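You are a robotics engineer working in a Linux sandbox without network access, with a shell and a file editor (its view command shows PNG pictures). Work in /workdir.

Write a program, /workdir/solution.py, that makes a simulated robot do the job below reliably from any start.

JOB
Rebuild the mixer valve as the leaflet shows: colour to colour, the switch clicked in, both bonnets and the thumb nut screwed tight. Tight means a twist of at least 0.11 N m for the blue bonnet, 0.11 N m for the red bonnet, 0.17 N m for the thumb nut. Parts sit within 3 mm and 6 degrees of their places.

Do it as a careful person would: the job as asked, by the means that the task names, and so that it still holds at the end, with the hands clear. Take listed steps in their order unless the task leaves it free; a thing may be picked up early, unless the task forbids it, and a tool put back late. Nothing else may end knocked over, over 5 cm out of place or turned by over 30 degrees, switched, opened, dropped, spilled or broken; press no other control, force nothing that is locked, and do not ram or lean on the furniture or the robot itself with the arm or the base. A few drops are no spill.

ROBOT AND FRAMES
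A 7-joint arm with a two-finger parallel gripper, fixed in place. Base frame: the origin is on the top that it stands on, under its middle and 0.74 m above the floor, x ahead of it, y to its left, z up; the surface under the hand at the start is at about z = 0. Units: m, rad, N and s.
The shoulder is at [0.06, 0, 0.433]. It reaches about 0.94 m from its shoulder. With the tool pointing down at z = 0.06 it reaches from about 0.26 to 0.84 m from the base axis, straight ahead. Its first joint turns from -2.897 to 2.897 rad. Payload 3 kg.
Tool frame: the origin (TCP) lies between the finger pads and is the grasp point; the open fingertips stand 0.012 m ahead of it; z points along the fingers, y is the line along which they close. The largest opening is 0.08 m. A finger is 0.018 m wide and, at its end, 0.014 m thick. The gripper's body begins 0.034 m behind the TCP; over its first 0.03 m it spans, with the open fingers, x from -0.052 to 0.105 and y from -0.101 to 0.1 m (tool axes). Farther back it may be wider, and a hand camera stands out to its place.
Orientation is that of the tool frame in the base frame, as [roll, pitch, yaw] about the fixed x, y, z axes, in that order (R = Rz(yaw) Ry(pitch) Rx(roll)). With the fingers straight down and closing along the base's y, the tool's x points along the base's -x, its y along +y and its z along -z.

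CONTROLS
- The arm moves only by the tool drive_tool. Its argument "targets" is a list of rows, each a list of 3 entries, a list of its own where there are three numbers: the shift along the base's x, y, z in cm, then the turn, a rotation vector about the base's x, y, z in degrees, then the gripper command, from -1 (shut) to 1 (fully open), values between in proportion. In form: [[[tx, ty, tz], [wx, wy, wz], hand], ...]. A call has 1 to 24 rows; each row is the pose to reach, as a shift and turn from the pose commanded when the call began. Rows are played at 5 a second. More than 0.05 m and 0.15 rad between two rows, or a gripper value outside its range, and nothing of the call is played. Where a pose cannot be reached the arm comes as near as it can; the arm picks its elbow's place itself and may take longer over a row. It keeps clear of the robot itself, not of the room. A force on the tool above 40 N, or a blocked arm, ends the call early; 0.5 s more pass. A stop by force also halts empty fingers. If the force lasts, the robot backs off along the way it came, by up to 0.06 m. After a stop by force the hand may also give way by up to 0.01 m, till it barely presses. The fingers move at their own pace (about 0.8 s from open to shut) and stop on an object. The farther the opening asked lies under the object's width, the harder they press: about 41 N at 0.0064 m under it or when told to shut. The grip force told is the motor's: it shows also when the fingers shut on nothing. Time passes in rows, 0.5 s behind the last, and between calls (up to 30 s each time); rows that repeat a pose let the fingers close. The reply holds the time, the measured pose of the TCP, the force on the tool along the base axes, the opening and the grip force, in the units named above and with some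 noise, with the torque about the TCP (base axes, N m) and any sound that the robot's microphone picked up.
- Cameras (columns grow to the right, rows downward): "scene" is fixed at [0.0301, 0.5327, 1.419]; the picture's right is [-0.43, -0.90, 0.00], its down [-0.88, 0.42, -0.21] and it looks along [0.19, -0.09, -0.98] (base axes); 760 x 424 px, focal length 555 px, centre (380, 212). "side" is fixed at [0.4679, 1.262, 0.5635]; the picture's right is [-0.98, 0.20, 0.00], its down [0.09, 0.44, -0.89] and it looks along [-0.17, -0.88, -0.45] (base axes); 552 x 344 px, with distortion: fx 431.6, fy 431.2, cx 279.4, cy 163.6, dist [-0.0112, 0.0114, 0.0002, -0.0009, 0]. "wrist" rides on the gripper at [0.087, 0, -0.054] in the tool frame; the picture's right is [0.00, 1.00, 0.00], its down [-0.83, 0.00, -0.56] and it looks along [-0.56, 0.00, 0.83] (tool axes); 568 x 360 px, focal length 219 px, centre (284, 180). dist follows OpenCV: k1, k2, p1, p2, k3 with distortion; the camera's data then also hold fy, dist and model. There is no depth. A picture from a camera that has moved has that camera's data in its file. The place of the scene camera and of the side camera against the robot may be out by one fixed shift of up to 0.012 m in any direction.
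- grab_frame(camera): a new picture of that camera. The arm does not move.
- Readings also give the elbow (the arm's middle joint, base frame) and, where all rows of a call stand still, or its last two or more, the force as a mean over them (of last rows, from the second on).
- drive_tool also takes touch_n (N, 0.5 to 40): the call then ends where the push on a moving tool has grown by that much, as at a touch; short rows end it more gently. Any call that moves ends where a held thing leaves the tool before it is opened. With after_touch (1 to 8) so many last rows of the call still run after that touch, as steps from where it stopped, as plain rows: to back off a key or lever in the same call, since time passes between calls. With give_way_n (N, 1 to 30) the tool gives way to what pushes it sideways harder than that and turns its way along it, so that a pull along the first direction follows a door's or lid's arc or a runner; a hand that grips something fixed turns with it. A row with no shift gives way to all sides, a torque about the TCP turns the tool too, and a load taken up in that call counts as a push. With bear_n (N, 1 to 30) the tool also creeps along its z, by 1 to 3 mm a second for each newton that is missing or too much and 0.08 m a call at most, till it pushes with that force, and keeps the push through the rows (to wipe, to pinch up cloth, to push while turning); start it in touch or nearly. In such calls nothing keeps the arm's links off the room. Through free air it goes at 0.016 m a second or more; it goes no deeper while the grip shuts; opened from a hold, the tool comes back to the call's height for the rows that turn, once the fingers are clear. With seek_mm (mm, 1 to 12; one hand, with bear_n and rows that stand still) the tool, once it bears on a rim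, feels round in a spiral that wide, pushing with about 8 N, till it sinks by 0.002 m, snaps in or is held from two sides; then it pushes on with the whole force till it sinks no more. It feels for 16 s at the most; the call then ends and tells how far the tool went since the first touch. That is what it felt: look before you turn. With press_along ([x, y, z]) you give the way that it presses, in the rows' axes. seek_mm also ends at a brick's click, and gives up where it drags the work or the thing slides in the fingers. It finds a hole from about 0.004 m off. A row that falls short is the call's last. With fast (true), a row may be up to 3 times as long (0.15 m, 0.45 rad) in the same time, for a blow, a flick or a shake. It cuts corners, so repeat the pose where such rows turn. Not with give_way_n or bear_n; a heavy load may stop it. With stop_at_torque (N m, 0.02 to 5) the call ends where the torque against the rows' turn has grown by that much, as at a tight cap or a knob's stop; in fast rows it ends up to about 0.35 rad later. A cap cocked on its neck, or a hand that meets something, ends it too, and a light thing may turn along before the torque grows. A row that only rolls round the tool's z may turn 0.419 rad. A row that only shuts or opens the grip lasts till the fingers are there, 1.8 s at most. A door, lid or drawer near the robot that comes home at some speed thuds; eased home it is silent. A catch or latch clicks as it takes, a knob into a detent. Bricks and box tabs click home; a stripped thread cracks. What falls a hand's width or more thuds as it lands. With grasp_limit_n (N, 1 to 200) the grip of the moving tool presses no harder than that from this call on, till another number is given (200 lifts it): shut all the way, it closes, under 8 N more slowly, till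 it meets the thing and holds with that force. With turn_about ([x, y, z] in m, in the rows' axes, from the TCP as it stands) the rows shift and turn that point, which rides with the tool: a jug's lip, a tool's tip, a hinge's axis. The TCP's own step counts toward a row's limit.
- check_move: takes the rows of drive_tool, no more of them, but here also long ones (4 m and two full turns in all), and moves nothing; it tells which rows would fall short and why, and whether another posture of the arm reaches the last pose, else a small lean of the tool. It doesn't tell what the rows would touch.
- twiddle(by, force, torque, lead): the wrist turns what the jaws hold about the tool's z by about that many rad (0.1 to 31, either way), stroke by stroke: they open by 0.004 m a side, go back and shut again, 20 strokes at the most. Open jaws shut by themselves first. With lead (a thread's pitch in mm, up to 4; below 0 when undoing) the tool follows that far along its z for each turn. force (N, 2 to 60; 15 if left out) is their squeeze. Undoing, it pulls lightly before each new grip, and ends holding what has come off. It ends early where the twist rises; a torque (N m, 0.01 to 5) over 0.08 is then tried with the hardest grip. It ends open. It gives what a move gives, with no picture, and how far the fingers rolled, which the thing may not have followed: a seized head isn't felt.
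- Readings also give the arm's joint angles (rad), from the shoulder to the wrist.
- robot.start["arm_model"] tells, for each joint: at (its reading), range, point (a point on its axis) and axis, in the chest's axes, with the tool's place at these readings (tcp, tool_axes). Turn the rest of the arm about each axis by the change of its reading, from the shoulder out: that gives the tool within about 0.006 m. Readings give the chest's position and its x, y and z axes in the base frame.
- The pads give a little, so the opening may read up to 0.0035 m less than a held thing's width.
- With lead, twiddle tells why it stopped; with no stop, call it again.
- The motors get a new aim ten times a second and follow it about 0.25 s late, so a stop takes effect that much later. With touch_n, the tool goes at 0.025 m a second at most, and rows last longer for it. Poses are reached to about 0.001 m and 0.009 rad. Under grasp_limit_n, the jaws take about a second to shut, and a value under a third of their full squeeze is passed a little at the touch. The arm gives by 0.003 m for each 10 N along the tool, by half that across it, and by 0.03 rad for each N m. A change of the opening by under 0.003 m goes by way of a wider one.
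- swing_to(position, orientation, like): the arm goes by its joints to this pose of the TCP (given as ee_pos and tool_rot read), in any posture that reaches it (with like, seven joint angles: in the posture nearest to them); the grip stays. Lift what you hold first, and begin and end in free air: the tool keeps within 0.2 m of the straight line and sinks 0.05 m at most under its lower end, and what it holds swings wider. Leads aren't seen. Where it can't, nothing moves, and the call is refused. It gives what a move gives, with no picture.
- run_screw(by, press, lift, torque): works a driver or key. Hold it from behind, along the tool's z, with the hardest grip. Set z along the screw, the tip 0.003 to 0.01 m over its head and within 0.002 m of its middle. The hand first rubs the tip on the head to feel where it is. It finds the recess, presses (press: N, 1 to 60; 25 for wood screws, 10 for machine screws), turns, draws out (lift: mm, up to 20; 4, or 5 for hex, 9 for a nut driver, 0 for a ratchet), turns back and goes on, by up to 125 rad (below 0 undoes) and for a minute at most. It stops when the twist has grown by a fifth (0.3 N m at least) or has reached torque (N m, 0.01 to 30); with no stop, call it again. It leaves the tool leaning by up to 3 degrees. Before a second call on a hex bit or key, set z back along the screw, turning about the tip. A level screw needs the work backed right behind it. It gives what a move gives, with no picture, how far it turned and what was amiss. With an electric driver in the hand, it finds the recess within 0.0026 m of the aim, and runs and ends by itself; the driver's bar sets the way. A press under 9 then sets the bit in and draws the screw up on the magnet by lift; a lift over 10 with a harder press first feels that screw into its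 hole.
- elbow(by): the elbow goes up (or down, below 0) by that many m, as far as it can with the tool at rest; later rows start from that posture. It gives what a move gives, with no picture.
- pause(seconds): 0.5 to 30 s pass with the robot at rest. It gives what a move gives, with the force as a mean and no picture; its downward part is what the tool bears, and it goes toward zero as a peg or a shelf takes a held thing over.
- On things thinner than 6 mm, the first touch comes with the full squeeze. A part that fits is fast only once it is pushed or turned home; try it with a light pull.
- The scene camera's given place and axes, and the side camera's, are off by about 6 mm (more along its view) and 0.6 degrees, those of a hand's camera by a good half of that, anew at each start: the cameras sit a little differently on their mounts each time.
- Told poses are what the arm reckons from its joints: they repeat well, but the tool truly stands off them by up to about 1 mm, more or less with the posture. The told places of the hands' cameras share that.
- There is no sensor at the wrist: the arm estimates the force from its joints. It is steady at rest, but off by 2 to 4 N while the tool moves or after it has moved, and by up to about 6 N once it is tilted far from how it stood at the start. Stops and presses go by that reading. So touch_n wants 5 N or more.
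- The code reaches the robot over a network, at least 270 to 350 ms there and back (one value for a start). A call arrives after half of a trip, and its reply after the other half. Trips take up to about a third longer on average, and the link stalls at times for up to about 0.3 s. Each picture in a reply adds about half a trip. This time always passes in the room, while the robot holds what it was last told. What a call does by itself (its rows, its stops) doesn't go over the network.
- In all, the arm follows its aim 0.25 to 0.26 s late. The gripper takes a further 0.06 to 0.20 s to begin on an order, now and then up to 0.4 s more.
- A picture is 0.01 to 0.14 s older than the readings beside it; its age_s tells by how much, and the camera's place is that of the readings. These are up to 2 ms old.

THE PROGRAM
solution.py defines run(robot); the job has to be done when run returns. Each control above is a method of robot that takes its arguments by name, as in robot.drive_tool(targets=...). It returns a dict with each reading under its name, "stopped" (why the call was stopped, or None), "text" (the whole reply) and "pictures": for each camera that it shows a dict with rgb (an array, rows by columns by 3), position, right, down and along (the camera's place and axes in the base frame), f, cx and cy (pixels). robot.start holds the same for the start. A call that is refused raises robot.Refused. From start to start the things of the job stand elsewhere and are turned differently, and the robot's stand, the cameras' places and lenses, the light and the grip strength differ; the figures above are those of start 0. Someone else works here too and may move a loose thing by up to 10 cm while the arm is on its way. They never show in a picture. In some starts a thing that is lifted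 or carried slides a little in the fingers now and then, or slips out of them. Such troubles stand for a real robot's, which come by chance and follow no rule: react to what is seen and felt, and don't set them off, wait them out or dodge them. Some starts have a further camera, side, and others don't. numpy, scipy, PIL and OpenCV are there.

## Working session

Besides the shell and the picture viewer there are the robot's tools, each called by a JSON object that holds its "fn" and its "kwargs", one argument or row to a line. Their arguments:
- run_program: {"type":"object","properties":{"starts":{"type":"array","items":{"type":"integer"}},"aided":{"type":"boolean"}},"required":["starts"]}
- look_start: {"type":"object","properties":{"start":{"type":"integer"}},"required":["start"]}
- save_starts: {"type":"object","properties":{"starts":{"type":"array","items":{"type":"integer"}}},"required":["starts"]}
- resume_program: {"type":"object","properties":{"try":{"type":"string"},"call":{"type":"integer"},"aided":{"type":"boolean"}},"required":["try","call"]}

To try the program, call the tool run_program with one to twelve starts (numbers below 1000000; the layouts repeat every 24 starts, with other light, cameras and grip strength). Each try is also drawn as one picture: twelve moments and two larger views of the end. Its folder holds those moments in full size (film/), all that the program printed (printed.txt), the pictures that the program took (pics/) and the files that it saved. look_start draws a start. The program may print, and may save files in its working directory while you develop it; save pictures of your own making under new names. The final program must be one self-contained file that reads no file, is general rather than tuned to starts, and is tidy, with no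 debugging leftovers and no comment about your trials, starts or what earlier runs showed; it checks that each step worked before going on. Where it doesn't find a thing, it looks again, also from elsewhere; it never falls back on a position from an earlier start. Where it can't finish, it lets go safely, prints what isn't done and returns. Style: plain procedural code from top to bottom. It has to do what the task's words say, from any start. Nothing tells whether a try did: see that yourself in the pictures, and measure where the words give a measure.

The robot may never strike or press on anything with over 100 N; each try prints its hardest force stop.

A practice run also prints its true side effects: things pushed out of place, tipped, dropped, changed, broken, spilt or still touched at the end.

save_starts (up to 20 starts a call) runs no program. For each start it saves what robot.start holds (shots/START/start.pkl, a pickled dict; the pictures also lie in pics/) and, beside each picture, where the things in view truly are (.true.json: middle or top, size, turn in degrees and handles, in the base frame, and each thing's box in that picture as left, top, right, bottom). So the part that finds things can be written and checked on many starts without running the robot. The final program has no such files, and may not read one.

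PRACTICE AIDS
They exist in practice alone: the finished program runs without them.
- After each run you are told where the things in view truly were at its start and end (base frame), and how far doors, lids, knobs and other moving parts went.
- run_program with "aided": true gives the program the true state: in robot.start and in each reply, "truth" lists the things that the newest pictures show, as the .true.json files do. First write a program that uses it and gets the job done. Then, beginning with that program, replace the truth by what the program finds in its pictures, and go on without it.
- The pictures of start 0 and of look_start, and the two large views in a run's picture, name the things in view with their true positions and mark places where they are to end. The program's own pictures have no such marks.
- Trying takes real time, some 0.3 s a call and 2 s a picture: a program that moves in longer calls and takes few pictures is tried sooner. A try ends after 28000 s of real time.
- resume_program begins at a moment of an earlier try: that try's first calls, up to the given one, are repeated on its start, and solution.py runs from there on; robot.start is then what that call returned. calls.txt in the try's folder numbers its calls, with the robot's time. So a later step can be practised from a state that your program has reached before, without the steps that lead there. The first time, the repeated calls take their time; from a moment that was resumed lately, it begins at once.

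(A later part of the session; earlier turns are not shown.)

```bash
cd /workdir; cat src/1_head.py src/2_arm.py
```

```text
"""Rebuild the mixer valve as its leaflet shows.

The hand camera finds the valve body, the leaflet and the loose parts by fitting their
known shapes to the edges in its pictures. Each part is then fetched, measured in the
fingers, fitted by touch and looked at again. Lengths are in mm, poses are 4 x 4 matrices.
"""
import itertools
import re
from types import SimpleNamespace

import cv2
import numpy as np
from scipy.optimize import least_squares, linear_sum_assignment
from scipy.sparse.csgraph import dijkstra
from scipy.spatial.distance import cdist
from scipy.spatial.transform import Rotation

W = SimpleNamespace()  # what is known about the robot and the bench
UP = np.array([0.0, 0.0, 1.0])


def dev(*what):  # DEV
    with open("dev.txt", "a") as f:  # DEV
        print("[%d %.0f]" % (getattr(W.robot, "n", 0), W.reply.get("time_s", 0)), *what, file=f)  # DEV


class Trouble(Exception):
    """A step did not work."""


class DeadEnd(Exception):
    """Trying again would not help."""


class NoWay(Trouble):
    """The arm can't get there, but it stands in free air."""


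# ---------------------------------------------------------------- poses

def pose(x=0.0, y=0.0, z=0.0, yaw=0.0):
    c, s = np.cos(yaw), np.sin(yaw)
    return np.array([[c, -s, 0, x], [s, c, 0, y], [0, 0, 1, z], [0, 0, 0, 1.0]])


def motion(six):
    """The pose for a shift (first three numbers) and a rotation vector (last three)."""
    T = pose(*six[:3])
    T[:3, :3] = cv2.Rodrigues(np.array(six[3:], float))[0]
    return T


def inverse(T):
    return np.linalg.inv(T)


def carry(T, points):
    return np.asarray(points) @ T[:3, :3].T + T[:3, 3]


def shifted(T, shift):
    return pose(*shift) @ T


def yaw_of(T):
    return np.arctan2(T[1, 0], T[0, 0])


def turn_between(A, B):
    return Rotation.from_matrix(B[:3, :3] @ A[:3, :3].T).as_rotvec()


def apart(A, B):
    return np.linalg.norm(A[:3, 3] - B[:3, 3])


def unit(v):
    return v / np.linalg.norm(v, axis=-1, keepdims=True)


def hand_pose(point, yaw, lean=0.0):
    """Fingers down, the camera toward yaw; a lean above 0 lifts the camera's side."""
    return pose(*point, yaw) @ np.diag([1.0, -1, -1, 1]) @ motion([0, 0, 0, 0, lean, 0])


# ---------------------------------------------------------------- shapes

def rod(radius, z0, z1, bore=0.0, x=0.0, y=0.0):
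    return ("rod", x, y, z0, z1, radius, bore)


def box(x0, x1, y0, y1, z0, z1):
    return ("box", np.array([x0, y0, z0], float), np.array([x1, y1, z1], float))


def socket(x, y, half_x, half_y, height, wall=3.0):
    x0, x1, y0, y1 = x - half_x, x + half_x, y - half_y, y + half_y
    return [box(x0 - wall, x0, y0 - wall, y1 + wall, 0, height), box(x1, x1 + wall, y0 - wall, y1 + wall, 0, height),
            box(x0, x1, y0 - wall, y0, 0, height), box(x0, x1, y1, y1 + wall, 0, height)]


# The valve's frame lies on its top face at the foot of the stud, x toward the red side.
DECK = 90.0
RING = {"red": (19.5, 0.0), "blue": (-19.5, 0.0)}
NECK = {"red": (17.0, -58.0), "blue": (-17.0, -100.1)}
SWITCH_SOCKET = (-22.0, -48.0)
TILE_SOCKET = (0.0, -133.1)
VALVE_MARKS = ([rod(14.9, 0, 7.5, 6.65, *at) for at in RING.values()]
               + [rod(13.1, 0, 10.55, 10.0, *at) for at in NECK.values()]
               + [rod(19.3, -0.1, 0.05, 0, *at) for at in NECK.values()]
               + socket(*SWITCH_SOCKET, 6.45, 14.5, 6.5) + socket(*TILE_SOCKET, 22.5, 5.5, 7.7))
VALVE_BLOCK, VALVE_STUD = [box(-38, 38, -144, 22, -30, 0)], [rod(3, 0, 54)]
VALVE = VALVE_MARKS + VALVE_BLOCK + VALVE_STUD + [
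    box(-30, 30, -30, 10, -DECK, -30), box(-60, 60, -48, 28, -DECK, 6 - DECK), rod(17, 25 - DECK, -30, 0, 0, -110)]

# The leaflet's frame lies in the middle of its lower edge, z up the sheet, y into it.
LEAFLET_HALF, LEAFLET_HEIGHT, LEAFLET_LEAN = 215.0, 300.0, np.radians(30)
LEAFLET = [box(-LEAFLET_HALF, LEAFLET_HALF, 0, 3, 0, LEAFLET_HEIGHT)]

PLATE = [box(-187, 157, -122, 222, 68, 100), rod(135, 0, 68)]
COLUMN = [rod(78, 100, 430, 0, 60, 0), box(-95, 60, -95, 95, 100, 240), rod(35, 100, 1500, 0, -140, 172)]

SHAPES = {
    "switch": [box(-14, 14, -6, 6, 0, 22), box(-4, 4, -3.5, 3.5, 22, 23)],
    "sleeve": [rod(9.5, 0, 30, 6.7)],
    "piston": [rod(6, 0, 18)],
    "spring": [rod(5.8, 0, 18, 4.2)],
    "bonnet": [rod(16.3, 0, 8), rod(13.5, 8, 40)],
    "core": [rod(6, 0, 30)],
    "tube": [rod(8.4, 0, 32), rod(4.2, 32, 38)],
    "coil": [rod(15, 0, 32, 9)],
    "yoke": [box(-39, 39, -13, 13, 12, 17), box(-39, -36, -13, 13, 0, 12), box(36, 39, -13, 13, 0, 12),
             rod(5.2, 16.9, 17.05, 0, -19.5), rod(5.2, 16.9, 17.05, 0, 19.5), rod(3.4, 16.9, 17.05)],
    "nut": [rod(12.5, 4, 14, 3), rod(8, 0, 4)],
    "tile": [box(-22, 22, -5, 5, 0, 28)],
}

# For each part: how many there are, its look (red, blue, brightness, hollow top; see tint_of), the slack of
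# those numbers, and how clearly its outline shows.
LOOKS = {
    "switch": (1, (0.29, -0.12, -0.58, 0), (0.06, 0.1, 0.3, 1), 0.6),
    "sleeve": (2, (0.40, 0.02, -0.13, 1.65), (0.05, 0.04, 0.2, 0.4), 0.62),
    "piston": (2, (0.26, 0.09, 0.52, -0.13), (0.04, 0.04, 0.16, 0.08), 0.52),
    "spring": (2, (0.23, 0.11, 0.06, 0.33), (0.04, 0.04, 0.22, 0.2), 0.3),
    "red bonnet": (1, (1.24, 0.03, -0.34, -0.03), (0.2, 0.07, 0.25, 0.1), 0.68),
    "blue bonnet": (1, (-0.14, 0.63, -0.2, -0.03), (0.12, 0.12, 0.25, 0.1), 0.62),
    "core": (2, (0.14, 0.08, 0.02, -0.2), (0.06, 0.05, 0.3, 0.2), 0.5),
    "tube": (2, (0.42, -0.84, -0.44, -0.14), (0.08, 0.18, 0.3, 0.3), 0.6),
    "red coil": (1, (1.15, -0.02, -0.64, 1.55), (0.22, 0.07, 0.25, 0.4), 0.72),
    "blue coil": (1, (-0.11, 0.61, -0.54, 1.55), (0.12, 0.13, 0.25, 0.4), 0.68),
    "yoke": (1, (0.26, 0.13, 0.18, 0), (0.04, 0.04, 0.4, 1), 0.58),
    "nut": (1, (0.48, -0.79, -0.19, 0.8), (0.08, 0.2, 0.45, 0.45), 0.66),
    "tile": (1, (0.53, -0.08, -0.5, 0), (0.1, 0.08, 0.2, 1), 0.6),
}
MOTTLES = {"piston": (0.03, 0.06), "spring": (0.25, 0.08)}  # how mottled the top looks, and the slack
# For each kind of part: the TCP's height over its foot when it is held for fitting, and its width there.
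HOLDS = {"switch": (23.5, 12), "sleeve": (28, 19), "piston": (21, 12), "spring": (22, 12), "bonnet": (38, 27),
         "core": (33, 12), "tube": (32, 17), "coil": (30, 30), "yoke": (16, 26), "nut": (15.5, 25), "tile": (25, 10)}
# Where the outline doesn't tell which end is up: a pale patch of the part and a dark one.
MARKS = {"switch": ([box(-2.5, 2.5, -2, 2, 23, 23)], [box(-12, -7, -4, 4, 22, 22), box(7, 12, -4, 4, 22, 22)]),
         "core": ([rod(6, 26.5, 28)], [rod(6, 0.5, 2)]),
         "tile": ([box(-16, 16, y, y, 15, 22) for y in (-5, 5)], [box(-16, 16, y, y, 6, 12) for y in (-5, 5)])}
EITHER_END_UP = ("sleeve", "piston", "spring", "red coil", "blue coil")
SLIGHT = ("piston", "spring", "core")  # small and grey, so the most easily mistaken
SURE = 22.0


def kind_of(name):
    return name.split()[-1]


def shape_of(name):
    return SHAPES[kind_of(name)]


def is_round(shape):
    return shape[0][0] == "rod"


def height_of(shape):
    return skin(shape, 1e4)[:, 2].max()


def stands(T):
    return T[2, 2] > 0.9


def lies(T):
    return abs(T[2, 2]) < 0.5


def turned_round(shape, T):
    """The pose of a lying shape with its ends changed over."""
    middle = carry(T, [0, 0, height_of(shape) / 2]) * [1, 1, 0]
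    return pose(*middle, np.pi) @ shifted(T, -middle)


def resting(shape, T):
    """The pose, turned like T, in which a shape rests on the bench over the origin."""
    hull = carry(T, skin(shape, 3))
    return shifted(T, -np.r_[(hull.min(0) + hull.max(0))[:2] / 2, hull[:, 2].min()])


def rests_of(shape):
    """The ways in which a shape may rest: upright, upside down, and on each kind of side."""
    rests = [np.eye(4), resting(shape, motion([0, 0, 0, 0, np.pi, 0]))]
    for axis in np.eye(3)[int(is_round(shape)):2]:
        lying = [resting(shape, motion([0, 0, 0, *axis * (np.pi / 2 + tilt)])) for tilt in (0, 0.085)]
        rests.append(min(lying, key=lambda T: carry(T, skin(shape, 3))[:, 2].mean()))
    return rests


def finger_shape(opening):
    g = opening / 2
    right = [(9, g, g + 14, -7, 12), (10, g + 4, g + 21, -20, -7), (11, g + 11, g + 27, -34, -20)]
    return ([box(-x, x, y0, y1, z0, z1) for x, y0, y1, z0, z1 in right]
            + [box(-x, x, -y1, -y0, z0, z1) for x, y0, y1, z0, z1 in right])


PALM = [box(-21, 21, -101, 101, -60, -34), box(-27, 27, -102, 102, -105, -60), box(-52, -27, -16, 16, -82, -44),
        box(72, 104, -15, 15, -80, -49), box(27, 72, -5, 5, -92, -68), box(-36, 36, -88, 100, -138, -105)]


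def distance_to(shape, P):
    """How far the points lie outside a shape (below 0: inside); bores count as filled."""
    best = np.full(len(P), np.inf)
    for solid in shape:
        if solid[0] == "box":
            d = np.maximum(solid[1] - P, P - solid[2])
        else:
            _, x, y, z0, z1, radius, _ = solid
            d = np.c_[np.hypot(P[:, 0] - x, P[:, 1] - y) - radius, np.maximum(z0 - P[:, 2], P[:, 2] - z1)]
        best = np.minimum(best, np.linalg.norm(np.maximum(d, 0), axis=1) + np.minimum(d.max(1), 0))
    return best


def skin(shape, step):
    """Points all over the outside of a shape."""
    points = []
    for solid in shape:
        if solid[0] == "box":
            axes = [np.linspace(a, b, int((b - a) / step) + 2) for a, b in zip(solid[1], solid[2])]
            grid = np.stack(np.meshgrid(*axes), -1).reshape(-1, 3)
            points.append(grid[((grid == solid[1]) | (grid == solid[2])).any(1)])
        else:
            _, x, y, z0, z1, radius, _ = solid
            a, z = np.meshgrid(np.linspace(0, 2 * np.pi, int(6.3 * radius / step) + 7)[1:],
                               np.linspace(z0, z1, int((z1 - z0) / step) + 2))
            points.append(np.c_[x + radius * np.cos(a.ravel()), y + radius * np.sin(a.ravel()), z.ravel()])
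    return np.vstack(points)


def hidden_by(shape, P, eye, skip=0.12):
    """Which points have a solid of the shape between them and the eye."""
    D = eye - P
    D[np.abs(D) < 1e-9] = 1e-9
    hidden = np.zeros(len(P), bool)
    for solid in shape:
        if solid[0] == "box":
            a, b = (solid[1] + skip - P) / D, (solid[2] - skip - P) / D
            hidden |= np.maximum(np.minimum(a, b).max(1), 0) < np.minimum(np.maximum(a, b).min(1), 1)
            continue
        _, x, y, z0, z1, radius, bore = solid
        if z1 - z0 < 2 * skip:
            continue
        a, b = (z0 + skip - P[:, 2]) / D[:, 2], (z1 - skip - P[:, 2]) / D[:, 2]
        px, py = P[:, 0] - x, P[:, 1] - y
        dd = D[:, 0] ** 2 + D[:, 1] ** 2
        middle = -(px * D[:, 0] + py * D[:, 1]) / dd
        miss = px ** 2 + py ** 2 - middle ** 2 * dd
        outer = np.sqrt(np.maximum((radius - skip) ** 2 - miss, 0) / dd)
        inner = np.sqrt(np.maximum((bore + skip) ** 2 * (bore > 0) - miss, 0) / dd)
        enter = np.maximum(np.maximum(np.minimum(a, b), middle - outer), 0)
        leave = np.minimum(np.minimum(np.maximum(a, b), middle + outer), 1)
        hidden |= (enter < leave) & ((enter < middle - inner) | (leave > middle + inner))
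    return hidden


def edges_of(shape, eye, step):
    """Points on the rims, corners and flanks of a shape as seen from the eye, with their tangents."""
    points, tangents, lines = [], [], []
    for solid in shape:
        if solid[0] == "box":
            corners = [np.where(k, solid[2], solid[1]) for k in itertools.product((0, 1), repeat=3)]
            lines += [(corners[i], corners[i | k]) for i in range(8) for k in (1, 2, 4) if not i & k]
            continue
        _, x, y, z0, z1, radius, bore = solid
        for r, z in itertools.product((radius, bore), (z0, z1) if z1 - z0 > 0.5 else (z1,)):
            a = np.linspace(0, 2 * np.pi, int(6.3 * r / step), endpoint=False)
            points.append(np.c_[x + r * np.cos(a), y + r * np.sin(a), z + 0 * a])
            tangents.append(np.c_[-np.sin(a), np.cos(a), 0 * a])
        reach = np.hypot(eye[0] - x, eye[1] - y)
        if reach > radius:
            for a in np.arctan2(eye[1] - y, eye[0] - x) + np.arccos(radius / reach) * np.array([-1, 1]):
                foot = np.array([x + radius * np.cos(a), y + radius * np.sin(a), z0])
                lines.append((foot, foot + UP * (z1 - z0)))
    for a, b in lines:
        count = int(np.linalg.norm(b - a) / step) - 1
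        if count > 1:
            points.append(a + (b - a) * (np.arange(count)[:, None] + 1) / (count + 1))
            tangents.append(np.tile(unit(b - a), (count, 1)))
    return np.vstack(points), np.vstack(tangents)


# ---------------------------------------------------------------- the arm's model

def learn_arm(start):
    model, chest = start["arm_model"], np.array(start["chest position"])
    W.joint_zero = np.array(model["at"])
    W.joint_range = np.array(model["range"]) + [0.06, -0.06]
    W.joint_range[3, 0] = 0.52  # the elbow never straightens fully
    W.joint_points = (np.array(model["point"]) + chest) * 1000
    W.joint_axes = unit(np.array(model["axis"]))
    W.tool_zero = pose(*(np.array(model["tcp"]) + chest) * 1000)
    W.tool_zero[:3, :3] = Rotation.from_matrix(np.array(model["tool_axes"]).T).as_matrix()
    W.shoulder = W.joint_points[0]


def forward(Q):
    """Tool poses, joint places and joint axes for rows of joint angles."""
    R, t = np.tile(np.eye(3), (len(Q), 1, 1)), np.zeros((len(Q), 3))
    points, axes = [], []
    for j, (point, axis) in enumerate(zip(W.joint_points, W.joint_axes)):
        points.append(R @ point + t)
        axes.append(R @ axis)
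        K, a = np.cross(np.eye(3), axis), (Q[:, j] - W.joint_zero[j])[:, None, None]
        R = R @ (np.eye(3) + np.sin(a) * K + (1 - np.cos(a)) * (K @ K))
        t = points[-1] - R @ point
    T = np.tile(np.eye(4), (len(Q), 1, 1))
    T[:, :3, :3], T[:, :3, 3] = R, t
    return T @ W.tool_zero, np.stack(points, 1), np.stack(axes, 1)


def bearing(point):
    return np.arctan2(point[..., 1] - W.shoulder[1], point[..., 0] - W.shoulder[0])


def span(point):
    return np.hypot(point[..., 1] - W.shoulder[1], point[..., 0] - W.shoulder[0])


def postures(T, seed=None, style=(0.0, 0.0)):
    """Joint angles for tool poses, and which of the poses they reach.

    Without a seed, the style says how far the elbow is swivelled aside and the forearm turned over (-1 to 1).
    """
    T, style = np.array(T), np.broadcast_to(style, (len(T), 2))
    aside = style @ [[1.5, 0, -0.8, 0, 0.9, 0, 0], [0, 0, 0, 0, 2.2, 0, 0]]
    if seed is None:
        Q = aside + [0, 0.5, 0, 2.1, 0, 0.6, 0]
        Q[:, 0] += bearing(T[:, :3, 3])
        Q[:, 1] += 0.8 * np.abs(style[:, 0])
        roll = inverse(forward(Q)[0]) @ T
        Q[:, 6] = (np.arctan2(roll[:, 1, 0] - roll[:, 0, 1], roll[:, 0, 0] + roll[:, 1, 1]) + 3.93) % (2 * np.pi) - 3.93
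    else:
        Q = np.broadcast_to(seed, (len(T), 7)).copy()
    for step in range(45 if seed is None else 20):
        now, points, axes = forward(Q)
        turn = Rotation.from_matrix(T[:, :3, :3] @ now[:, :3, :3].transpose(0, 2, 1)).as_rotvec()
        error = np.c_[(T - now)[:, :3, 3] / 200, turn]
        J = np.concatenate([np.cross(axes, now[:, None, :3, 3] - points) / 200, axes], 2)
        back = J @ np.linalg.inv(J.transpose(0, 2, 1) @ J + 4e-4 * np.eye(6))
        ease = (aside - Q) * [0, 0, 0.5, 0, 0.05, 0, 0] * (seed is None and step < 35)
        change = ease + np.einsum("nij,nj->ni", back, error - np.einsum("nij,ni->nj", J, ease))
        change *= np.minimum(1, 0.4 / (np.abs(change).max(1, keepdims=True) + 1e-9))
        Q = np.clip(Q + change, *W.joint_range.T)
    return Q, (np.linalg.norm(error, axis=1) < 0.004) & (np.abs(Q[:, 2]) < 1.0)


def hand_points(opening):
    points = [skin(finger_shape(opening), 7), skin(PALM, 11)]
    if W.held is not None:
        points.append(carry(W.grip, skin(W.held.shape, 7)))
    return np.vstack(points)


def room_round(cloud, things, radii=0.0, enough=30.0):
    """For each row of points, or of balls with those radii, its least distance from the things."""
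    flat = cloud.reshape(-1, 3).astype(np.float32)
    radii = np.broadcast_to(radii, cloud.shape[:2]).ravel()
    low, room = flat[:, 2] - radii, np.full(len(flat), enough)
    for thing in things:
        lo, hi = bounds(thing)
        near = np.flatnonzero(low < hi[2] + enough)
        for k in (0, 1):
            near = near[np.abs(flat[near, k] - (lo[k] + hi[k]) / 2) - radii[near] < (hi[k] - lo[k]) / 2 + enough]
        if len(near):
            gap = distance_to(thing.shape, carry(inverse(thing.pose), flat[near])) - radii[near] - thing.berth
            room[near] = np.minimum(room[near], gap)
    return room.reshape(cloud.shape[:2]).min(1)


def clouds(T, points):
    return points @ T[:, :3, :3].transpose(0, 2, 1) + T[:, None, :3, 3]


def clearance(T, Q, points, things, enough=30.0):
    """For each pose, the least room between the hand or wrist and the bench, the stand or the things."""
    T = np.array(T)
    if len(T) > 200:  # in lots, to spare memory
        lots = [slice(k, k + 200) for k in range(0, len(T), 200)]
        return np.concatenate([clearance(T[lot], Q[lot], points, things, enough) for lot in lots])
    _, joints, axes = forward(Q)
    wrist, elbow, across = joints[:, 5], joints[:, 3], axes[:, 5]
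    balls = [(T[:, :3, 3] - T[:, :3, 2] * back, 46) for back in (145, 180, 220)]
    balls += [(wrist + across * side, 62) for side in (-35, 30, 90)]
    balls += [(wrist + (elbow - wrist) * k + across * side, 62)
              for k, side in ((0.2, 80), (0.2, 0), (0.4, 55), (0.4, 0), (0.7, 0))]
    cloud = np.concatenate([clouds(T, points), np.stack([centre for centre, _ in balls], 1)], 1)
    radii = np.r_[np.zeros(len(points)), [radius for _, radius in balls]]
    return np.minimum((cloud[..., 2] - radii).min(1) + 4, room_round(cloud, W.stand + things, radii, enough))


def bounds(thing):
    corners = carry(thing.pose, thing.hull)
    return corners.min(0), corners.max(0)


def middle_of(thing):
    return carry(thing.pose, thing.hull.mean(0))


def make_thing(name, shape, T, berth=0.0, **more):
    """Something in the room; the hand gives it a further berth of so many mm."""
    return SimpleNamespace(name=name, shape=shape, pose=T, berth=berth, hull=skin(shape, 1e4 if berth else 6), **more)


def all_things(but=None):
    return [t for t in W.fixtures + W.fitted + W.loose if t is not but and t is not W.held]


# ---------------------------------------------------------------- moving

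CARRY = 50.0  # a carried part's foot stays this far over the bench, above any other part


def read_pose(reply):
    T = pose(*np.array(reply["ee_pos"]) * 1000)
    T[:3, :3] = Rotation.from_euler("xyz", reply["tool_rot"]).as_matrix()
    return T


def note(reply):
    """Take over the readings of a reply; tells why the call was stopped, if it was."""
    W.tool = W.aim = shifted(read_pose(reply), W.bias)
    W.joints = np.array(reply["joint angles"])
    W.width = reply["grip_width"] * 1000
    W.force = np.array(reply["contact_force"])  # DEV
    W.reply = reply
    if "heard" in reply["text"] or reply["stopped"]:  # DEV
        dev("    !", reply.get("heard"), (reply["stopped"] or "")[:60])  # DEV
    for sound in re.findall("snap|pop", str(reply.get("heard"))):
        W.clicked = sound == "snap"
    if W.held is not None and (W.width < 1.5 or "left the tool" in reply["text"]):
        part, W.held = W.held, None
        part.pose = W.tool @ W.grip
        W.lost.append(part)
        dev("  slip at", carry(inverse(W.valve.pose), part.pose[:3, 3]), "after %.1f s" % (reply["time_s"] - W.taken_at))
        raise Trouble(f"the {part.name} slipped out of the fingers")
    return reply["stopped"]


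def line(start, goal, step):
    """Poses on the straight way to a goal, at most step mm apart."""
    shift, turn = (goal - start)[:3, 3], turn_between(start, goal)
    count = int(max(np.linalg.norm(shift) / step, np.linalg.norm(turn) / 0.125)) + 1
    path = np.array([motion(np.r_[0, 0, 0, turn * k / count]) @ start for k in range(1, count + 1)])
    path[:, :3, 3] = np.linspace(start[:3, 3], goal[:3, 3], count + 1)[1:]
    return list(path)


def follow(path, **more):
    """Drive the tool through poses, one a row; tells why it stopped short, if it did."""
    for poses in (path[k:k + 24] for k in range(0, len(path), 24)):
        rows = [[list((T - W.aim)[:3, 3] / 10), list(np.degrees(turn_between(W.aim, T))), W.opening / 40 - 1]
                for T in poses]
        if stopped := note(W.robot.drive_tool(targets=rows, **more)):
            return stopped
        if "bear_n" not in more:
            W.aim = poses[-1]
    return None


def move(goal, step=15.0, rest=0, **more):
    return follow(line(W.aim, goal, step) + [goal] * rest, **more)


def set_fingers(opening):
    W.opening = float(np.clip(opening, 0, 80))
    return move(W.aim)


def swing_is_clear(a, b, points, things, margin):
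    count = int(np.abs((b - a) * [1, 1, 0.5, 0.8, 0.4, 0.4, 0.2]).sum() * 30) + 4
    Q = a + (b - a) * np.linspace(0, 1, count)[:, None]
    T = forward(Q)[0]
    path = T[:, :3, 3]
    off_line = np.linalg.norm(path - np.linspace(path[0], path[-1], count), axis=1)
    if off_line.max() > 150 or path[:, 2].min() < min(path[0, 2], path[-1, 2]) - 35:
        return False
    room = clearance(T, Q, points, things)
    from_ends = np.abs(Q - a).max(1), np.abs(Q - b).max(1)
    needed = np.minimum(room[0] + 25 * from_ends[0], room[-1] + 25 * from_ends[1]) - 2
    return bool((room >= np.minimum(needed, margin)).all())


def stopovers(goal, points, things):
    """Postures in free air through which the arm may go to a goal, and what each costs: those above the
    direct way, then random ones round it."""
    shares, heights = np.array(list(itertools.product((0, 0.25, 0.5, 0.75, 1), (150, 200, 260, 350)))).T
    Q = W.joints + np.outer(shares, goal - W.joints)
    T = forward(Q)[0]
    out = np.clip(span(T[:, :3, 3]), 150 + heights * 0.5, 820 - heights * 0.3)
    T[:, :2, 3] = W.shoulder[:2] + unit(T[:, :2, 3] - W.shoulder[:2]) * out[:, None]
    T[:, 2, 3] = np.maximum(T[:, 2, 3], heights)
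    chance = np.random.default_rng(len(W.failed))
    strays = W.joints + np.outer(chance.uniform(-0.4, 1.4, 200).clip(0, 1), goal - W.joints)
    strays += chance.normal([0, -0.2, 0, -0.2, 0, 0, 0], 0.4, (200, 7)) * chance.uniform(0.2, 1.2, (200, 1))
    Q = np.vstack([postures(T, Q)[0], strays.clip(*W.joint_range.T)])
    T = forward(Q)[0]
    usable = (T[:, 2, 2] < -0.3) & (T[:, 2, 3] < 500) & (clearance(T, Q, points, things) > 18)
    return Q[usable], np.where(np.arange(len(Q)) < len(shares), 1.0, 2.5)[usable]


def plan_swings(goal):
    """Joint angles to pass on the way to a posture, with room all along."""
    points, things = hand_points(max(W.opening, W.width)), all_things()
    if swing_is_clear(W.joints, goal, points, things, 18):
        return [goal]
    vias, tolls = stopovers(goal, points, things)
    nodes, clear = np.vstack([goal, vias, W.joints]), set()
    cost = cdist(nodes, nodes) + np.r_[1, tolls, 1]
    for _ in range(300):
        onward, route = dijkstra(cost, indices=0, return_predecessors=True)[1], [len(nodes) - 1]
        while route[-1] > 0:
            route.append(onward[route[-1]])
        if route[-1] < 0:
            break
        for i, j in itertools.pairwise(route):
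            if (i, j) not in clear and not swing_is_clear(nodes[i], nodes[j], points, things, 18):
                cost[i, j] = cost[j, i] = np.inf
                break
            clear.add((i, j))
        else:
            return list(nodes[route[1:]])
    raise NoWay("no clear way for the arm")


def swing(joints, goal=None, splits=4):
    """Swing to a posture, or to a pose near that posture's; a swing that is refused is made in halves."""
    T = forward(joints[None])[0][0] if goal is None else goal
    try:
        stopped = note(W.robot.swing_to(position=list((T[:3, 3] - W.bias) / 1000), like=list(joints),
                                        orientation=list(Rotation.from_matrix(T[:3, :3]).as_euler("xyz"))))
    except W.robot.Refused as refusal:
        dev("  refused", splits, W.joints, joints)
        if not splits:
            raise NoWay(f"the arm can't swing there: {refusal}")
        swing((W.joints + joints) / 2, None, splits - 1)
        return swing(joints, goal, splits - 1)
    if stopped:
        raise Trouble(f"the arm stopped on its way: {stopped}")


def travel(goal, joints):
    """Swing the arm round everything to a pose in free air."""
    for stopover in plan_swings(joints)[:-1]:
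        swing(stopover)
    swing(joints, goal)


def low_way(start, joints, goal, goal_joints):
    """Poses that take the held part from start to goal no higher than it must go to clear everything, or None."""
    count = int(max(apart(start, goal) / 20, np.abs(goal_joints - joints).max() / 0.11)) + 2
    Q = np.linspace(joints, goal_joints, count)
    T = forward(Q)[0]
    T[:, :3, 3] += np.linspace((start - T[0])[:3, 3], (goal - T[-1])[:3, 3], count)
    points, things = hand_points(W.width), all_things()
    ends = clearance([start, goal], Q[[0, -1]], points, things)
    needed = np.minimum(14, np.minimum(ends[0] + 3 * np.arange(count), ends[1] + 3 * np.arange(count)[::-1]) - 1)
    T[1:-1, 2, 3] += CARRY - clouds(T[1:-1] @ W.grip, W.held.hull)[..., 2].min(1)
    for _ in range(30):
        z = T[:, 2, 3]
        T[:, 2, 3] = np.minimum(np.maximum.accumulate(z), np.maximum.accumulate(z[::-1])[::-1])
        Q, reached = postures(T, Q)
        blocked = clearance(T, Q, points, things) < needed
        if not blocked.any():
            break
        T[blocked, 2, 3] += 10
    z = np.pad(T[:, 2, 3], 1, "edge")
    T[:, 2, 3] = np.max([z[:-2], z[1:-1], z[2:]], 0)
    Q, reached = postures(T, Q)
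    if reached.all() and np.abs(Q[:, 4]).max() < 1.8 and (clearance(T, Q, points, things) >= needed - 2).all():
        return [start, *T, goal]
    return None


def carry_to(goal, joints):
    """Lift the held part and take it to a pose in free air, low and gently so that a fall would be a small one."""
    start = shifted(W.aim, W.way_out)
    corners = low_way(start, postures([start], W.joints)[0][0], goal, joints)
    dev("  carry", corners and np.array(corners)[:, 2, 3].round())
    path = line(W.aim, start, 15)
    for T in corners or []:
        if apart(path[-1], T) > 6 or np.linalg.norm(turn_between(path[-1], T)) > 0.04 or T is goal:
            path += line(path[-1], T, 26)
    W.way_out = np.zeros(3)
    if stopped := follow(path):
        raise Trouble(f"the arm stopped on its way: {stopped}")
    dev("  carried", (W.tool - goal)[:3, 3], W.joints - joints)
    if corners is None or apart(W.tool, goal) > 4 or np.linalg.norm(turn_between(W.tool, goal)) > 0.04:
        travel(goal, joints)
```

```bash
cd /workdir; cat src/6_grasp.py src/7_take.py src/9_run.py dev/final.py dev/b1.py
```

```text
# ---------------------------------------------------------------- choosing grasps

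GAP = 5.0  # room beside each open finger on the way down
HOVER = 65.0
LEANS = (-0.54, 0.88)  # how far the hand can lean either way with its fingertips at the bench
STYLES = [(0, 0), (-0.3, 0), (0.3, 0), (-0.7, 0), (0.7, 0), (-0.5, -0.8), (0.5, 0.8)]  # see postures


def rate_poses(poses, ways, points, things, part=None, styles=(0.0, 0.0)):
    """Tool poses that are come to from HOVER along their ways, each with its room and ease, the easiest first.

    A part that is to be taken there must pass between the fingers, and have room to come out.
    """
    poses, ways = np.array(poses), np.array(ways)
    Q, reached = postures(poses, style=styles)
    index, room, slack = np.flatnonzero(reached), np.full(len(poses), 12.0), np.full(len(poses), 0.25)
    for distance in (0, 12, 28, 45, HOVER):
        if not len(index):
            return []
        T = poses[index]
        T[:, :3, 3] += ways[index] * distance
        Q[index], reached = postures(T, Q[index])
        gaps = clearance(T, Q[index], points, things, 12.0)
        if part is not None:
            lifted = carry(part.pose, part.hull) + ways[index, None] * distance
            gaps = np.minimum(gaps, room_round(lifted, W.stand + things, enough=12.0) + 8 * (distance < 20))
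            gaps = np.minimum(gaps, 4 * room_round(clouds(T, points), [part], enough=6.0) - 8)
        room[index] = np.minimum(room[index], gaps + distance / 30)
        slack[index] = np.minimum(slack[index], np.abs(Q[index, :, None] - W.joint_range).min((1, 2)))
        index = index[reached][np.argsort(-room[index[reached]])[:160]]
    slant = np.arccos(np.clip(-poses[:, 2, 2], -1, 1))
    ease = (np.minimum(room, 8) + 3 * np.minimum(room - 4, 0) + 12 * slack - 3 * slant
            - 0.4 * np.abs(Q - W.joints).max(1) - 2 * np.abs(Q[:, 2]) - 2 * (np.abs(Q[:, 4]) > 1.8))
    return [SimpleNamespace(index=k, pose=poses[k], way=ways[k], room=room[k], ease=ease[k], joints=Q[k])
            for k in index[np.argsort(-ease[index])]]


def upright_grasps(part):
    """Grasps straight from above, with which a standing part can be fitted."""
    height, width = HOLDS[kind_of(part.name)]
    yaws = np.arange(24) * np.pi / 12 if is_round(part.shape) else (0, np.pi)
    offsets = (-11, 11) if part.name == "tile" else (0,)
    poses = [part.pose @ hand_pose((x, 0, height), yaw) for yaw in yaws for x in offsets]
    plans = rate_poses(poses, [UP] * len(poses), hand_points(width + 2 * GAP), all_things(but=part), part)
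    for plan in plans:
        plan.width, plan.opening, plan.rest = width, width + 2 * GAP, np.eye(4)
    return [plan for plan in plans if plan.room > 4 and plan.ease > 2]


def footing(part):
    """An upright frame under the middle of a resting part, and the part's size along its axes."""
    hull = carry(part.pose, part.hull)
    along = part.pose[:3, 2 if lies(part.pose) else 0]
    frame = pose(*(hull.min(0) + hull.max(0))[:2] / 2, hull[:, 2].min(), np.arctan2(along[1], along[0]))
    return frame, np.ptp(carry(inverse(frame), hull), axis=0)


def off_the_ground(T, part, up=UP):
    """The tool's pose, raised till the fingertips clear what the part rests on."""
    tips = carry(T, [(-9, 0, 12), (9, 0, 12)])
    room = 3.2 if ground_under(part.pose[:3, 3]) else 1.8
    return shifted(T, up * max(0, (carry(part.pose, part.hull) @ up).min() + room - (tips @ up).min()))


def slanted_grip(part, frame, size, by_ends, numbers):
    """A grip on a part for numbers from -1 to 1: the tool's pose, its way out, and how poor a hold it is."""
    side, lean, roll, skew, along, aside, depth, steep = numbers[:8]
    yaw, reach = np.pi * (side > 0) + np.pi / 2 * by_ends + 0.5 * skew ** 3, 0 if by_ends else size[0] / 2 - 5
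    if is_round(part.shape) and not lies(part.pose):
        yaw, reach = side * 4, 0
    level = max(min(size[2], HOLDS[kind_of(part.name)][0] + 2) - 7, 11) if stands(part.pose) else size[2] / 2 - 1
    T = frame @ hand_pose((along * reach, 0, level), yaw, lean) @ motion([0, 0, 0, 0.22 * roll ** 3, 0, 0])
    T = off_the_ground(T @ pose(5 * aside * stands(part.pose), 0, -4 - 4 * depth), part)
    poor = 3 * abs(roll) ** 3 + 3 * abs(skew) ** 3 + 1.5 * aside ** 2 + depth ** 2 + (along * reach / 20) ** 2 + by_ends
    return T, unit(UP * (1 + steep) - T[:3, 2] * (1 - steep)), poor


def slanted_grasps(part):
    """Grasps with which to take a part out of an awkward place, bred from random ones."""
    chance, found = np.random.default_rng(1), []
    frame, size = footing(part)
    width = HOLDS[kind_of(part.name)][1] if stands(part.pose) else size[1]
    kinds = [(False, width, 2 * GAP), (True, size[0], 2 * GAP), (False, width, 4.5 * GAP)]
    for by_ends, across, more in kinds[:1 if is_round(part.shape) and not lies(part.pose) else 3]:
        numbers = chance.uniform(-1, 1, (2400, 10))
        for spread in (0.3, 0.2, 0.1, 0.05, 0) * bool(across < 60):
            poses, ways, poor = zip(*(slanted_grip(part, frame, size, by_ends, row) for row in numbers))
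            plans = rate_poses(poses, ways, hand_points(across + more), all_things(but=part), part, numbers[:, 8:] ** 3)
            for plan in plans:
                plan.width, plan.opening, plan.rest = across, across + more, resting(part.shape, part.pose)
                plan.ease -= poor[plan.index]
            plans = sorted(plans, key=lambda plan: -plan.ease)[:20]
            if not plans:
                break
            found += plans
            best = numbers[[plan.index for plan in plans]]
            numbers = np.vstack([best, np.clip(chance.normal(np.repeat(best, 7, 0), spread), -1, 1)])
        if any(plan.room > 5.5 for plan in found):
            break
    return sorted((plan for plan in found if plan.room > 1.5), key=lambda plan: -plan.ease)


def tipping_grasps(part):
    """Leaning grasps across a fallen part's middle; leaning the other way turns it a quarter turn toward upright."""
    (frame, size), choices, found = footing(part), [], []
    count = 12 if is_round(part.shape) and not lies(part.pose) else 4
    for k, lean in itertools.product(range(count), LEANS):
        T = frame @ hand_pose((0, 0, size[2] / 2), 2 * np.pi * k / count, lean) @ pose(0, 0, -9)
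        turn = motion([0, 0, 0, *T[:3, 1] * -np.sign(lean) * np.pi / 2])
        if (width := size[1 - k % 2]) < 60:
            T = off_the_ground(off_the_ground(T, part), part, turn[2, :3])
            choices.append((T, resting(part.shape, turn @ part.pose), width))
    for T, rest, width in choices:
        if rest[2, 2] > max(other[2, 2] for _, other, _ in choices) - 0.5:
            poses, ways = [T] * len(STYLES), [unit(UP - 2 * T[:3, 2])] * len(STYLES)
            for plan in rate_poses(poses, ways, hand_points(width + 2 * GAP), all_things(but=part), part, STYLES)[:1]:
                plan.width, plan.opening, plan.rest = width, width + 2 * GAP, rest
                found.append(plan)
    return sorted((plan for plan in found if plan.room > 3), key=lambda plan: -plan.ease)


def useful_grasps(part):
    """Grasps with which a part can be fitted, or stood up if it has fallen."""
    if stands(part.pose):
        return upright_grasps(part)
    if part.name in EITHER_END_UP and not tipping_grasps(part):
        part.pose = turned_round(part.shape, part.pose)
    return tipping_grasps(part)


def any_grasps(part):
    return useful_grasps(part) or slanted_grasps(part)


# ---------------------------------------------------------------- taking and putting down

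def without(things, thing):
    return [other for other in things if other is not thing]


def still_there(part, view):
    """Fit a loose part anew near where it was last seen; False if the picture doesn't show it there."""
    _, T = search([view], part.shape, [part.pose], disc_of_shifts(5, 1), all_things(but=part))
    T = settle([view], part.shape, T, rise=0.1)
    dev("  there", part.name, (T - part.pose)[:3, 3].round(2), "doubt %.1f" % doubt([view], part.name, T))
    if doubt([view], part.name, T) > 3 * SURE:
        return False
    part.pose = T
    return True


def squared(part, grip):
    """A part's pose in the tool's frame after the flat pads have shut on it."""
    closing = grip[1, :3]
    keep = (1, 1, 0) if is_round(part.shape) and abs(closing[2]) < 0.7 else np.abs(closing) == np.abs(closing).max()
    grip = motion(np.r_[0, 0, 0, np.cross(grip[:3, :3] @ unit(closing * keep), [0, 1, 0])]) @ grip
    return pose(0, -carry(grip, [0, 0, height_of(part.shape) / 2])[1]) @ grip


def measure_in_hand(view, spread):
    """Fit the held part's pose in the fingers, within the spread of shifts along the tool's axes."""
    def place(x, view):
        return view.tool @ nudge(x, range(3)) @ W.grip

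    x, _ = fit([view], W.held.shape, place, spread, all_things(), (2.5, 1.5, 1, 1), 0.7)
    W.grip = nudge(x, range(3)) @ W.grip
    dev("  in hand", x, "match %.2f" % _, "foot", W.grip[:3, 3], "axis", W.grip[:2, 2] * 100)


def lose(part, why):
    W.loose = without(W.loose, part)
    W.lost.append(part)
    raise Trouble(f"the {part.name} {why}")


def approach(plans):
    """Go over a part by the first of the plans that is unlike those that failed, and give that plan."""
    def failures(plan):
        return sum(apart(plan.pose, T) < 10 and np.linalg.norm(turn_between(plan.pose, T)) < 0.4 for T in W.failed)

    for _ in range(4):
        plan = min(plans, key=failures)
        W.failed.append(plan.pose)
        set_fingers(plan.opening)
        try:
            travel(shifted(plan.pose, plan.way * HOVER), plan.joints)
            return plan
        except NoWay as refusal:
            last = refusal
    raise last


def take(part, plans):
    """Shut the fingers on a loose part."""
    plan = approach(plans)
    grip, above = inverse(part.pose) @ plan.pose, look()
    if not still_there(part, above):
        lose(part, "is no longer where it was")
    goal, W.way_out = part.pose @ grip, plan.way * HOVER
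    if move(shifted(goal, plan.way * 25), 15, touch_n=12) or move(goal, 5, touch_n=10):
        lose(part, "is not free for the fingers")
    part.pose = settle([above, look()], part.shape, part.pose, (1.5, 1, 1), 0.15)
    dev("  between", (inverse(W.tool) @ part.pose @ grip)[:3, 3].round(2), "z %.2f" % part.pose[2, 3])
    set_fingers(0)
    dev("  shut", W.width, W.reply["grip_force"], W.force)
    if not (plan.width - 4 if stands(part.pose) else 3) < W.width < plan.width + 2:
        set_fingers(plan.opening)
        lose(part, "was not between the fingers")
    view = look()
    W.held, W.grip, W.rest = part, squared(part, inverse(view.tool) @ part.pose), plan.rest
    W.taken_at = W.reply["time_s"]  # DEV
    W.loose = without(W.loose, part)
    W.failed.pop()
    measure_in_hand(view, (0.7, 1, 0.1))


def let_go(room=3.0):
    part, W.held = W.held, None
    part.pose = W.tool @ W.grip
    set_fingers(W.width + 1 + 2 * room)
    return part


def free_spots(blocked):
    """Places on the open bench within easy reach and well away from a blocked part, the best first."""
    spots = W.bench[(span(W.bench) > 370) & (span(W.bench) < 680)]
    room = np.minimum(room_round(spots[:, None] + UP * 10, W.loose, enough=60.0) + 45,
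                      room_round(spots[:, None] + UP * [[30], [60], [90]], W.stand + W.fixtures, enough=105.0))
    room += room_round(spots[:, None], [blocked] if blocked else [], enough=150.0)
    detour = np.linalg.norm(spots - W.tool[:3, 3], axis=1) + 2 * np.abs(span(spots) - 520)
    return spots[np.argsort(detour / 15 - room)]


def landing_pose():
    """The tool's pose that rests the held part over the origin, short by the few degrees that the hand can't lean."""
    level = W.rest @ inverse(W.grip)
    for short in np.arange(0, 0.21, 0.03):
        T = motion([0, 0, 0, *level[:3, 1] * -np.sign(level[2, 0]) * short]) @ level
        T = shifted(T, -UP * carry(T @ W.grip, W.held.hull)[:, 2].min())
        if carry(T, skin(PALM, 1e4))[:, 2].min() > 3:
            break
    return T


def plan_putting_down(blocked):
    """Where and how to put the held part down so that it can be taken up well: the hand's plan and the part's pose."""
    part, landing = W.held, landing_pose()
    for spot in free_spots(blocked)[:120:4]:
        places = np.array([pose(*spot[:2], 0.0, yaw) for yaw in np.arange(16) * np.pi / 8])
        poses = places @ landing
        for plan in rate_poses(poses, unit(3 * UP - poses[:, :3, 2]), hand_points(W.width + 12), all_things())[:5]:
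            W.held, part.pose = None, places[plan.index] @ W.rest
            good = plan.room > 3 and useful_grasps(part)
            W.held = part
            if good:
                return plan, part.pose
    raise Trouble(f"there is no free spot for the {part.name}")


def put_down(blocked=None, sure=True):
    """Put the held part on a free spot of the bench, by touch; unless sure to rest as planned, it counts as lost."""
    plan, T = plan_putting_down(blocked)
    hover, bench = shifted(plan.pose, plan.way * HOVER * 0.6), W.bench
    W.bench = bench[np.linalg.norm(bench - T[:3, 3], axis=1) > 60]  # should the way fail, another spot comes next
    carry_to(hover, postures([hover], plan.joints)[0][0])
    W.bench = bench
    if not move(shifted(plan.pose, UP * 14), 15, touch_n=15):
        move(shifted(plan.pose, -UP * 1.5), 2, touch_n=10)
    dev("  down", bool(W.reply["stopped"]), (W.tool - plan.pose)[:3, 3].round(2), W.force)
    part = let_go(GAP)
    part.pose = T
    (W.loose if sure else W.lost).append(part)
    move(shifted(W.tool, plan.way * HOVER), 15)


def find_again():
    """Look for the lost parts on the bench near where they went, farther afield, then on the valve; also for
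    neighbours that they may have knocked."""
    if not W.lost:
        return
    around, on_valve = W.lost[0].pose[:3, 3], (None, None, None)
    for (half, distance, times), limit in (((120, 200, 3), 0.5), ((250, 230, 2), 1), ((600, 260, 2), 1), (on_valve, 1),
                                           ((220, 180, 3), 1.7), (on_valve, 1.7)):
        if half:
            views = survey(bench_cells(around, half, half, 25), times, (distance,), 16)
            cells = bench_cells(around, half, half, 4)
            knocked = [part for part in W.loose if len(shown := best_views(views, part.pose[:3, 3])) > 1
                       and doubt(shown, part.name, part.pose) > 2 * SURE]
            blank_out(views, [W.valve])
        else:
            views, cells, knocked = changes_round_valve(), valve_cells(), []
        W.loose = [part for part in W.loose if not any(part is other for other in knocked)]
        W.lost += knocked
        count = len(W.loose)  # DEV
        blank_out(views, W.fitted + W.loose)
        missing = find_parts(views, cells, [part.name for part in W.lost], limit * SURE, fallen=True)
        dev("  found", half, [(p.name, p.pose[:3, 3], p.pose[:3, 2], round(p.unlike, 1)) for p in W.loose[count:]], "knocked", [p.name for p in knocked], "missing", missing, [(round(u, 1), p.name, p.pose[:3, 3].round(), p.pose[:3, 2]) for u, p in sorted(W.guesses, key=lambda g: g[0])[:4]])
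        sought, W.lost = W.lost, []
        for part in reversed(sought):
            if part.name in missing:
                missing.remove(part.name)
                (W.loose if any(part is other for other in knocked) else W.lost).append(part)
        if not W.lost:
            return
    raise DeadEnd(f"the {W.lost[0].name} is not to be found")


def in_the_way(part):
    """The loose parts that keep the hand from a part, the worst first."""
    loose, W.loose = W.loose, []
    plans = any_grasps(part)
    W.loose = loose
    if not plans:
        return []
    best = plans[0]
    hand = np.vstack([carry(shifted(best.pose, best.way * k), hand_points(best.opening)) for k in (0, 20, 40)])
    rooms = [(room_round(hand[None], [other])[0], other) for other in without(loose, part)]
    return [other for room, other in sorted(rooms, key=lambda pair: pair[0]) if room < 30]


def restage(part):
    """Stand a part up or put it in a better place, or else move a neighbour that is in the way."""
    other, plans = part, any_grasps(part)
    for neighbour in [] if plans else in_the_way(part):
        if plans := any_grasps(neighbour):
            other = neighbour
            break
    if not plans:
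        W.failed.append(part.pose)
        lose(part, "can't be reached where it seems to be")
    dev("restage", other.name, [(round(p.room, 1), round(p.ease, 1), p.joints.round(2), p.pose[:3, 2].round(2), p.rest[:3, 2]) for p in plans[:1]])
    standing = stands(other.pose)
    take(other, plans)
    put_down(None if other is part else part, standing)


def fetch(name):
    """End with such a part held for fitting, after standing it up or in a better place if need be."""
    for _ in range(8):
        find_again()
        parts = sorted((part for part in W.loose if part.name == name),
                       key=lambda part: abs(span(part.pose[:3, 3]) - 500))
        if not parts:
            raise DeadEnd(f"no {name} is to be seen")
        for part in parts:
            if stands(part.pose) and (plans := upright_grasps(part)):
                return take(part, plans)
        restage(parts[0])
    raise Trouble(f"the {name} can't be taken")


# ---------------------------------------------------------------- the job

def begin(robot):
    W.robot, W.mount_error, W.bias, W.opening, W.held, W.clicked = robot, np.eye(4), np.zeros(3), 80.0, None, False
    W.stand = [make_thing("plate", PLATE, np.eye(4), 2), make_thing("column", COLUMN, np.eye(4), 2)]
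    W.fixtures, W.fitted, W.loose, W.lost, W.failed = [], [], [], [], []
    W.way_out = np.zeros(3)
    W.setbacks = (Trouble, robot.Refused, ValueError, IndexError)  # the last two: a search that came up empty
    learn_arm(robot.start)
    note(robot.start)


def back_off():
    """Put down what the hand still holds, or else open it and lift it clear."""
    if W.held is not None:
        return put_down(sure=False)
    for _ in range(2):
        set_fingers(max(W.opening, 12))
    move(shifted(W.tool, unit(2 * UP - W.tool[:3, 2]) * 50), 12, touch_n=15)


def persist(action, *arguments):
    """Try something again and again, each time after clearing up what went wrong."""
    for attempt in range(6):
        try:
            if attempt:
                back_off()
            return action(*arguments)
        except W.setbacks as trouble:
            print("Trouble:", trouble)
            dev("TROUBLE", repr(trouble))
    raise DeadEnd("one step went wrong again and again")


def clear_round_valve():
    """Move those parts away from the valve that would be out of reach once it is built up."""
    find_again()
    finished = [make_thing(step.name, shape_of(step.name), W.valve.pose @ seats_of(step)[0]) for step in STEPS]
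    for part in [part for part in W.loose if touches(W.valve, part.pose[:3, 3] + UP * DECK, 115)]:
        loose, W.loose, W.fitted = W.loose, [], finished
        boxed_in = not useful_grasps(part)
        W.loose, W.fitted = loose, []
        if boxed_in and part.name != "switch" and (plans := any_grasps(part)):
            dev("clear", part.name)
            take(part, plans)
            put_down()


def set_down_here():
    """Lower what the hand still holds till it rests on something, let it go and lift the hand."""
    if W.held is not None:
        move(shifted(W.tool, -UP * W.tool[2, 3]), 4, touch_n=10)
        let_go()
    move(shifted(W.tool, UP * 80), 12, touch_n=15)


def leave():
    """End with the hand empty and clear of the work."""
    for action in (back_off, set_down_here, set_down_here):
        try:
            return action()
        except W.setbacks as trouble:
            print("Trouble:", trouble)


def run(robot):
    begin(robot)
    try:
        persist(find_all_parts, persist(measure_valve))
        persist(clear_round_valve)
        for step in STEPS:
            persist(fit_part, step)
    except DeadEnd as reason:
        print("Stopped:", reason)
    leave()
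    undone = [step.name for step in STEPS[len(W.fitted):]] + ["the switch's click"] * (not W.clicked)
    print("Not done: " + ", ".join(undone) if undone else "The valve is rebuilt.")
def run(robot):
    import sys,traceback; sys.path.insert(0,'/workdir/tools')
    from devlib import Rec,checkpoint,resume,truth_of,show_truth
    robot=Rec(robot); more=resume(W,robot)
    try:
        if more is None:
            begin(robot); persist(find_all_parts, persist(measure_valve)); checkpoint(W,'s',step=-1); more={'step':-1}
        if more['step']<0: persist(clear_round_valve)
        for k in range(max(more['step'],0),18):
            checkpoint(W,str(k),step=k); dev('== STEP',k,STEPS[k].name)
            persist(fit_part,STEPS[k]); show_truth(W,dev,STEPS[k].name)
        leave(); dev('END',W.clicked); print('done',W.clicked)
    except DeadEnd as e:
        dev('DEAD END',e); print('dead end',e); checkpoint(W,'x',step=-2); leave()
    except Exception:
        dev(traceback.format_exc()); print(traceback.format_exc()[-300:]); checkpoint(W,'x',step=-2)
```

```bash
cd /workdir; grep -n "twiddle" runs/050_start112/calls.txt | cut -c1-200 | tail -12; echo; tail -75 runs/050_start112/calls.txt | cut -c1-220
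```

```text
212:212 481.8 s twiddle
246:246 548.5 s twiddle
250:250 594.7 s twiddle
254:254 635.8 s twiddle
448:448 986.0 s twiddle
452:452 1031.0 s twiddle
456:456 1076.6 s twiddle
460:460 1121.3 s twiddle
464:464 1190.7 s twiddle
480:480 1243.6 s twiddle
496:496 1313.4 s twiddle
512:512 1382.9 s twiddle

456 1076.6 s twiddle
457 1078.3 s drive_tool
458 1078.6 s grab_frame
459 1080.7 s drive_tool
460 1121.3 s twiddle
461 1122.9 s drive_tool
462 1123.3 s grab_frame
463 1125.4 s drive_tool
464 1190.7 s twiddle
465 1191.8 s drive_tool
466 1192.1 s grab_frame
467 1197.2 s drive_tool
468 1198.7 s drive_tool
469 1201.0 s drive_tool
470 1202.3 s drive_tool
471 1204.2 s drive_tool
472 1205.5 s drive_tool
473 1207.3 s drive_tool
474 1208.6 s drive_tool
475 1210.2 s drive_tool
476 1211.5 s drive_tool
477 1213.3 s drive_tool
478 1214.6 s drive_tool
479 1216.5 s drive_tool
480 1243.6 s twiddle
481 1244.7 s drive_tool
482 1245.2 s grab_frame
483 1247.0 s drive_tool
484 1248.5 s drive_tool
485 1250.7 s drive_tool
486 1252.0 s drive_tool
487 1253.9 s drive_tool
488 1255.4 s drive_tool
489 1257.7 s drive_tool
490 1259.0 s drive_tool
491 1260.8 s drive_tool
492 1262.3 s drive_tool
493 1264.6 s drive_tool
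494 1266.1 s drive_tool
495 1268.0 s drive_tool
496 1313.4 s twiddle
497 1314.5 s drive_tool
498 1314.9 s grab_frame
499 1317.5 s drive_tool
500 1318.8 s drive_tool
501 1321.0 s drive_tool
502 1322.4 s drive_tool
503 1324.3 s drive_tool
504 1325.8 s drive_tool
505 1328.0 s drive_tool
506 1329.3 s drive_tool
507 1331.2 s drive_tool
508 1332.6 s drive_tool
509 1335.2 s drive_tool
510 1336.4 s drive_tool
511 1338.2 s drive_tool
512 1382.9 s twiddle
513 1384.5 s drive_tool
514 1384.8 s grab_frame
515 1389.1 s drive_tool
516 1390.4 s drive_tool
517 1392.6 s drive_tool
518 1393.9 s drive_tool
519 1395.7 s drive_tool
520 1397.2 s drive_tool
521 1399.5 s drive_tool
522 1400.7 s drive_tool
523 1402.5 s drive_tool
524 1404.0 s drive_tool
525 1406.3 s drive_tool
526 1407.6 s drive_tool
527 1409.6 s drive_tool
528 1410.7 s drive_tool
529 1411.8 s drive_tool
530 1414.6 s drive_tool
```

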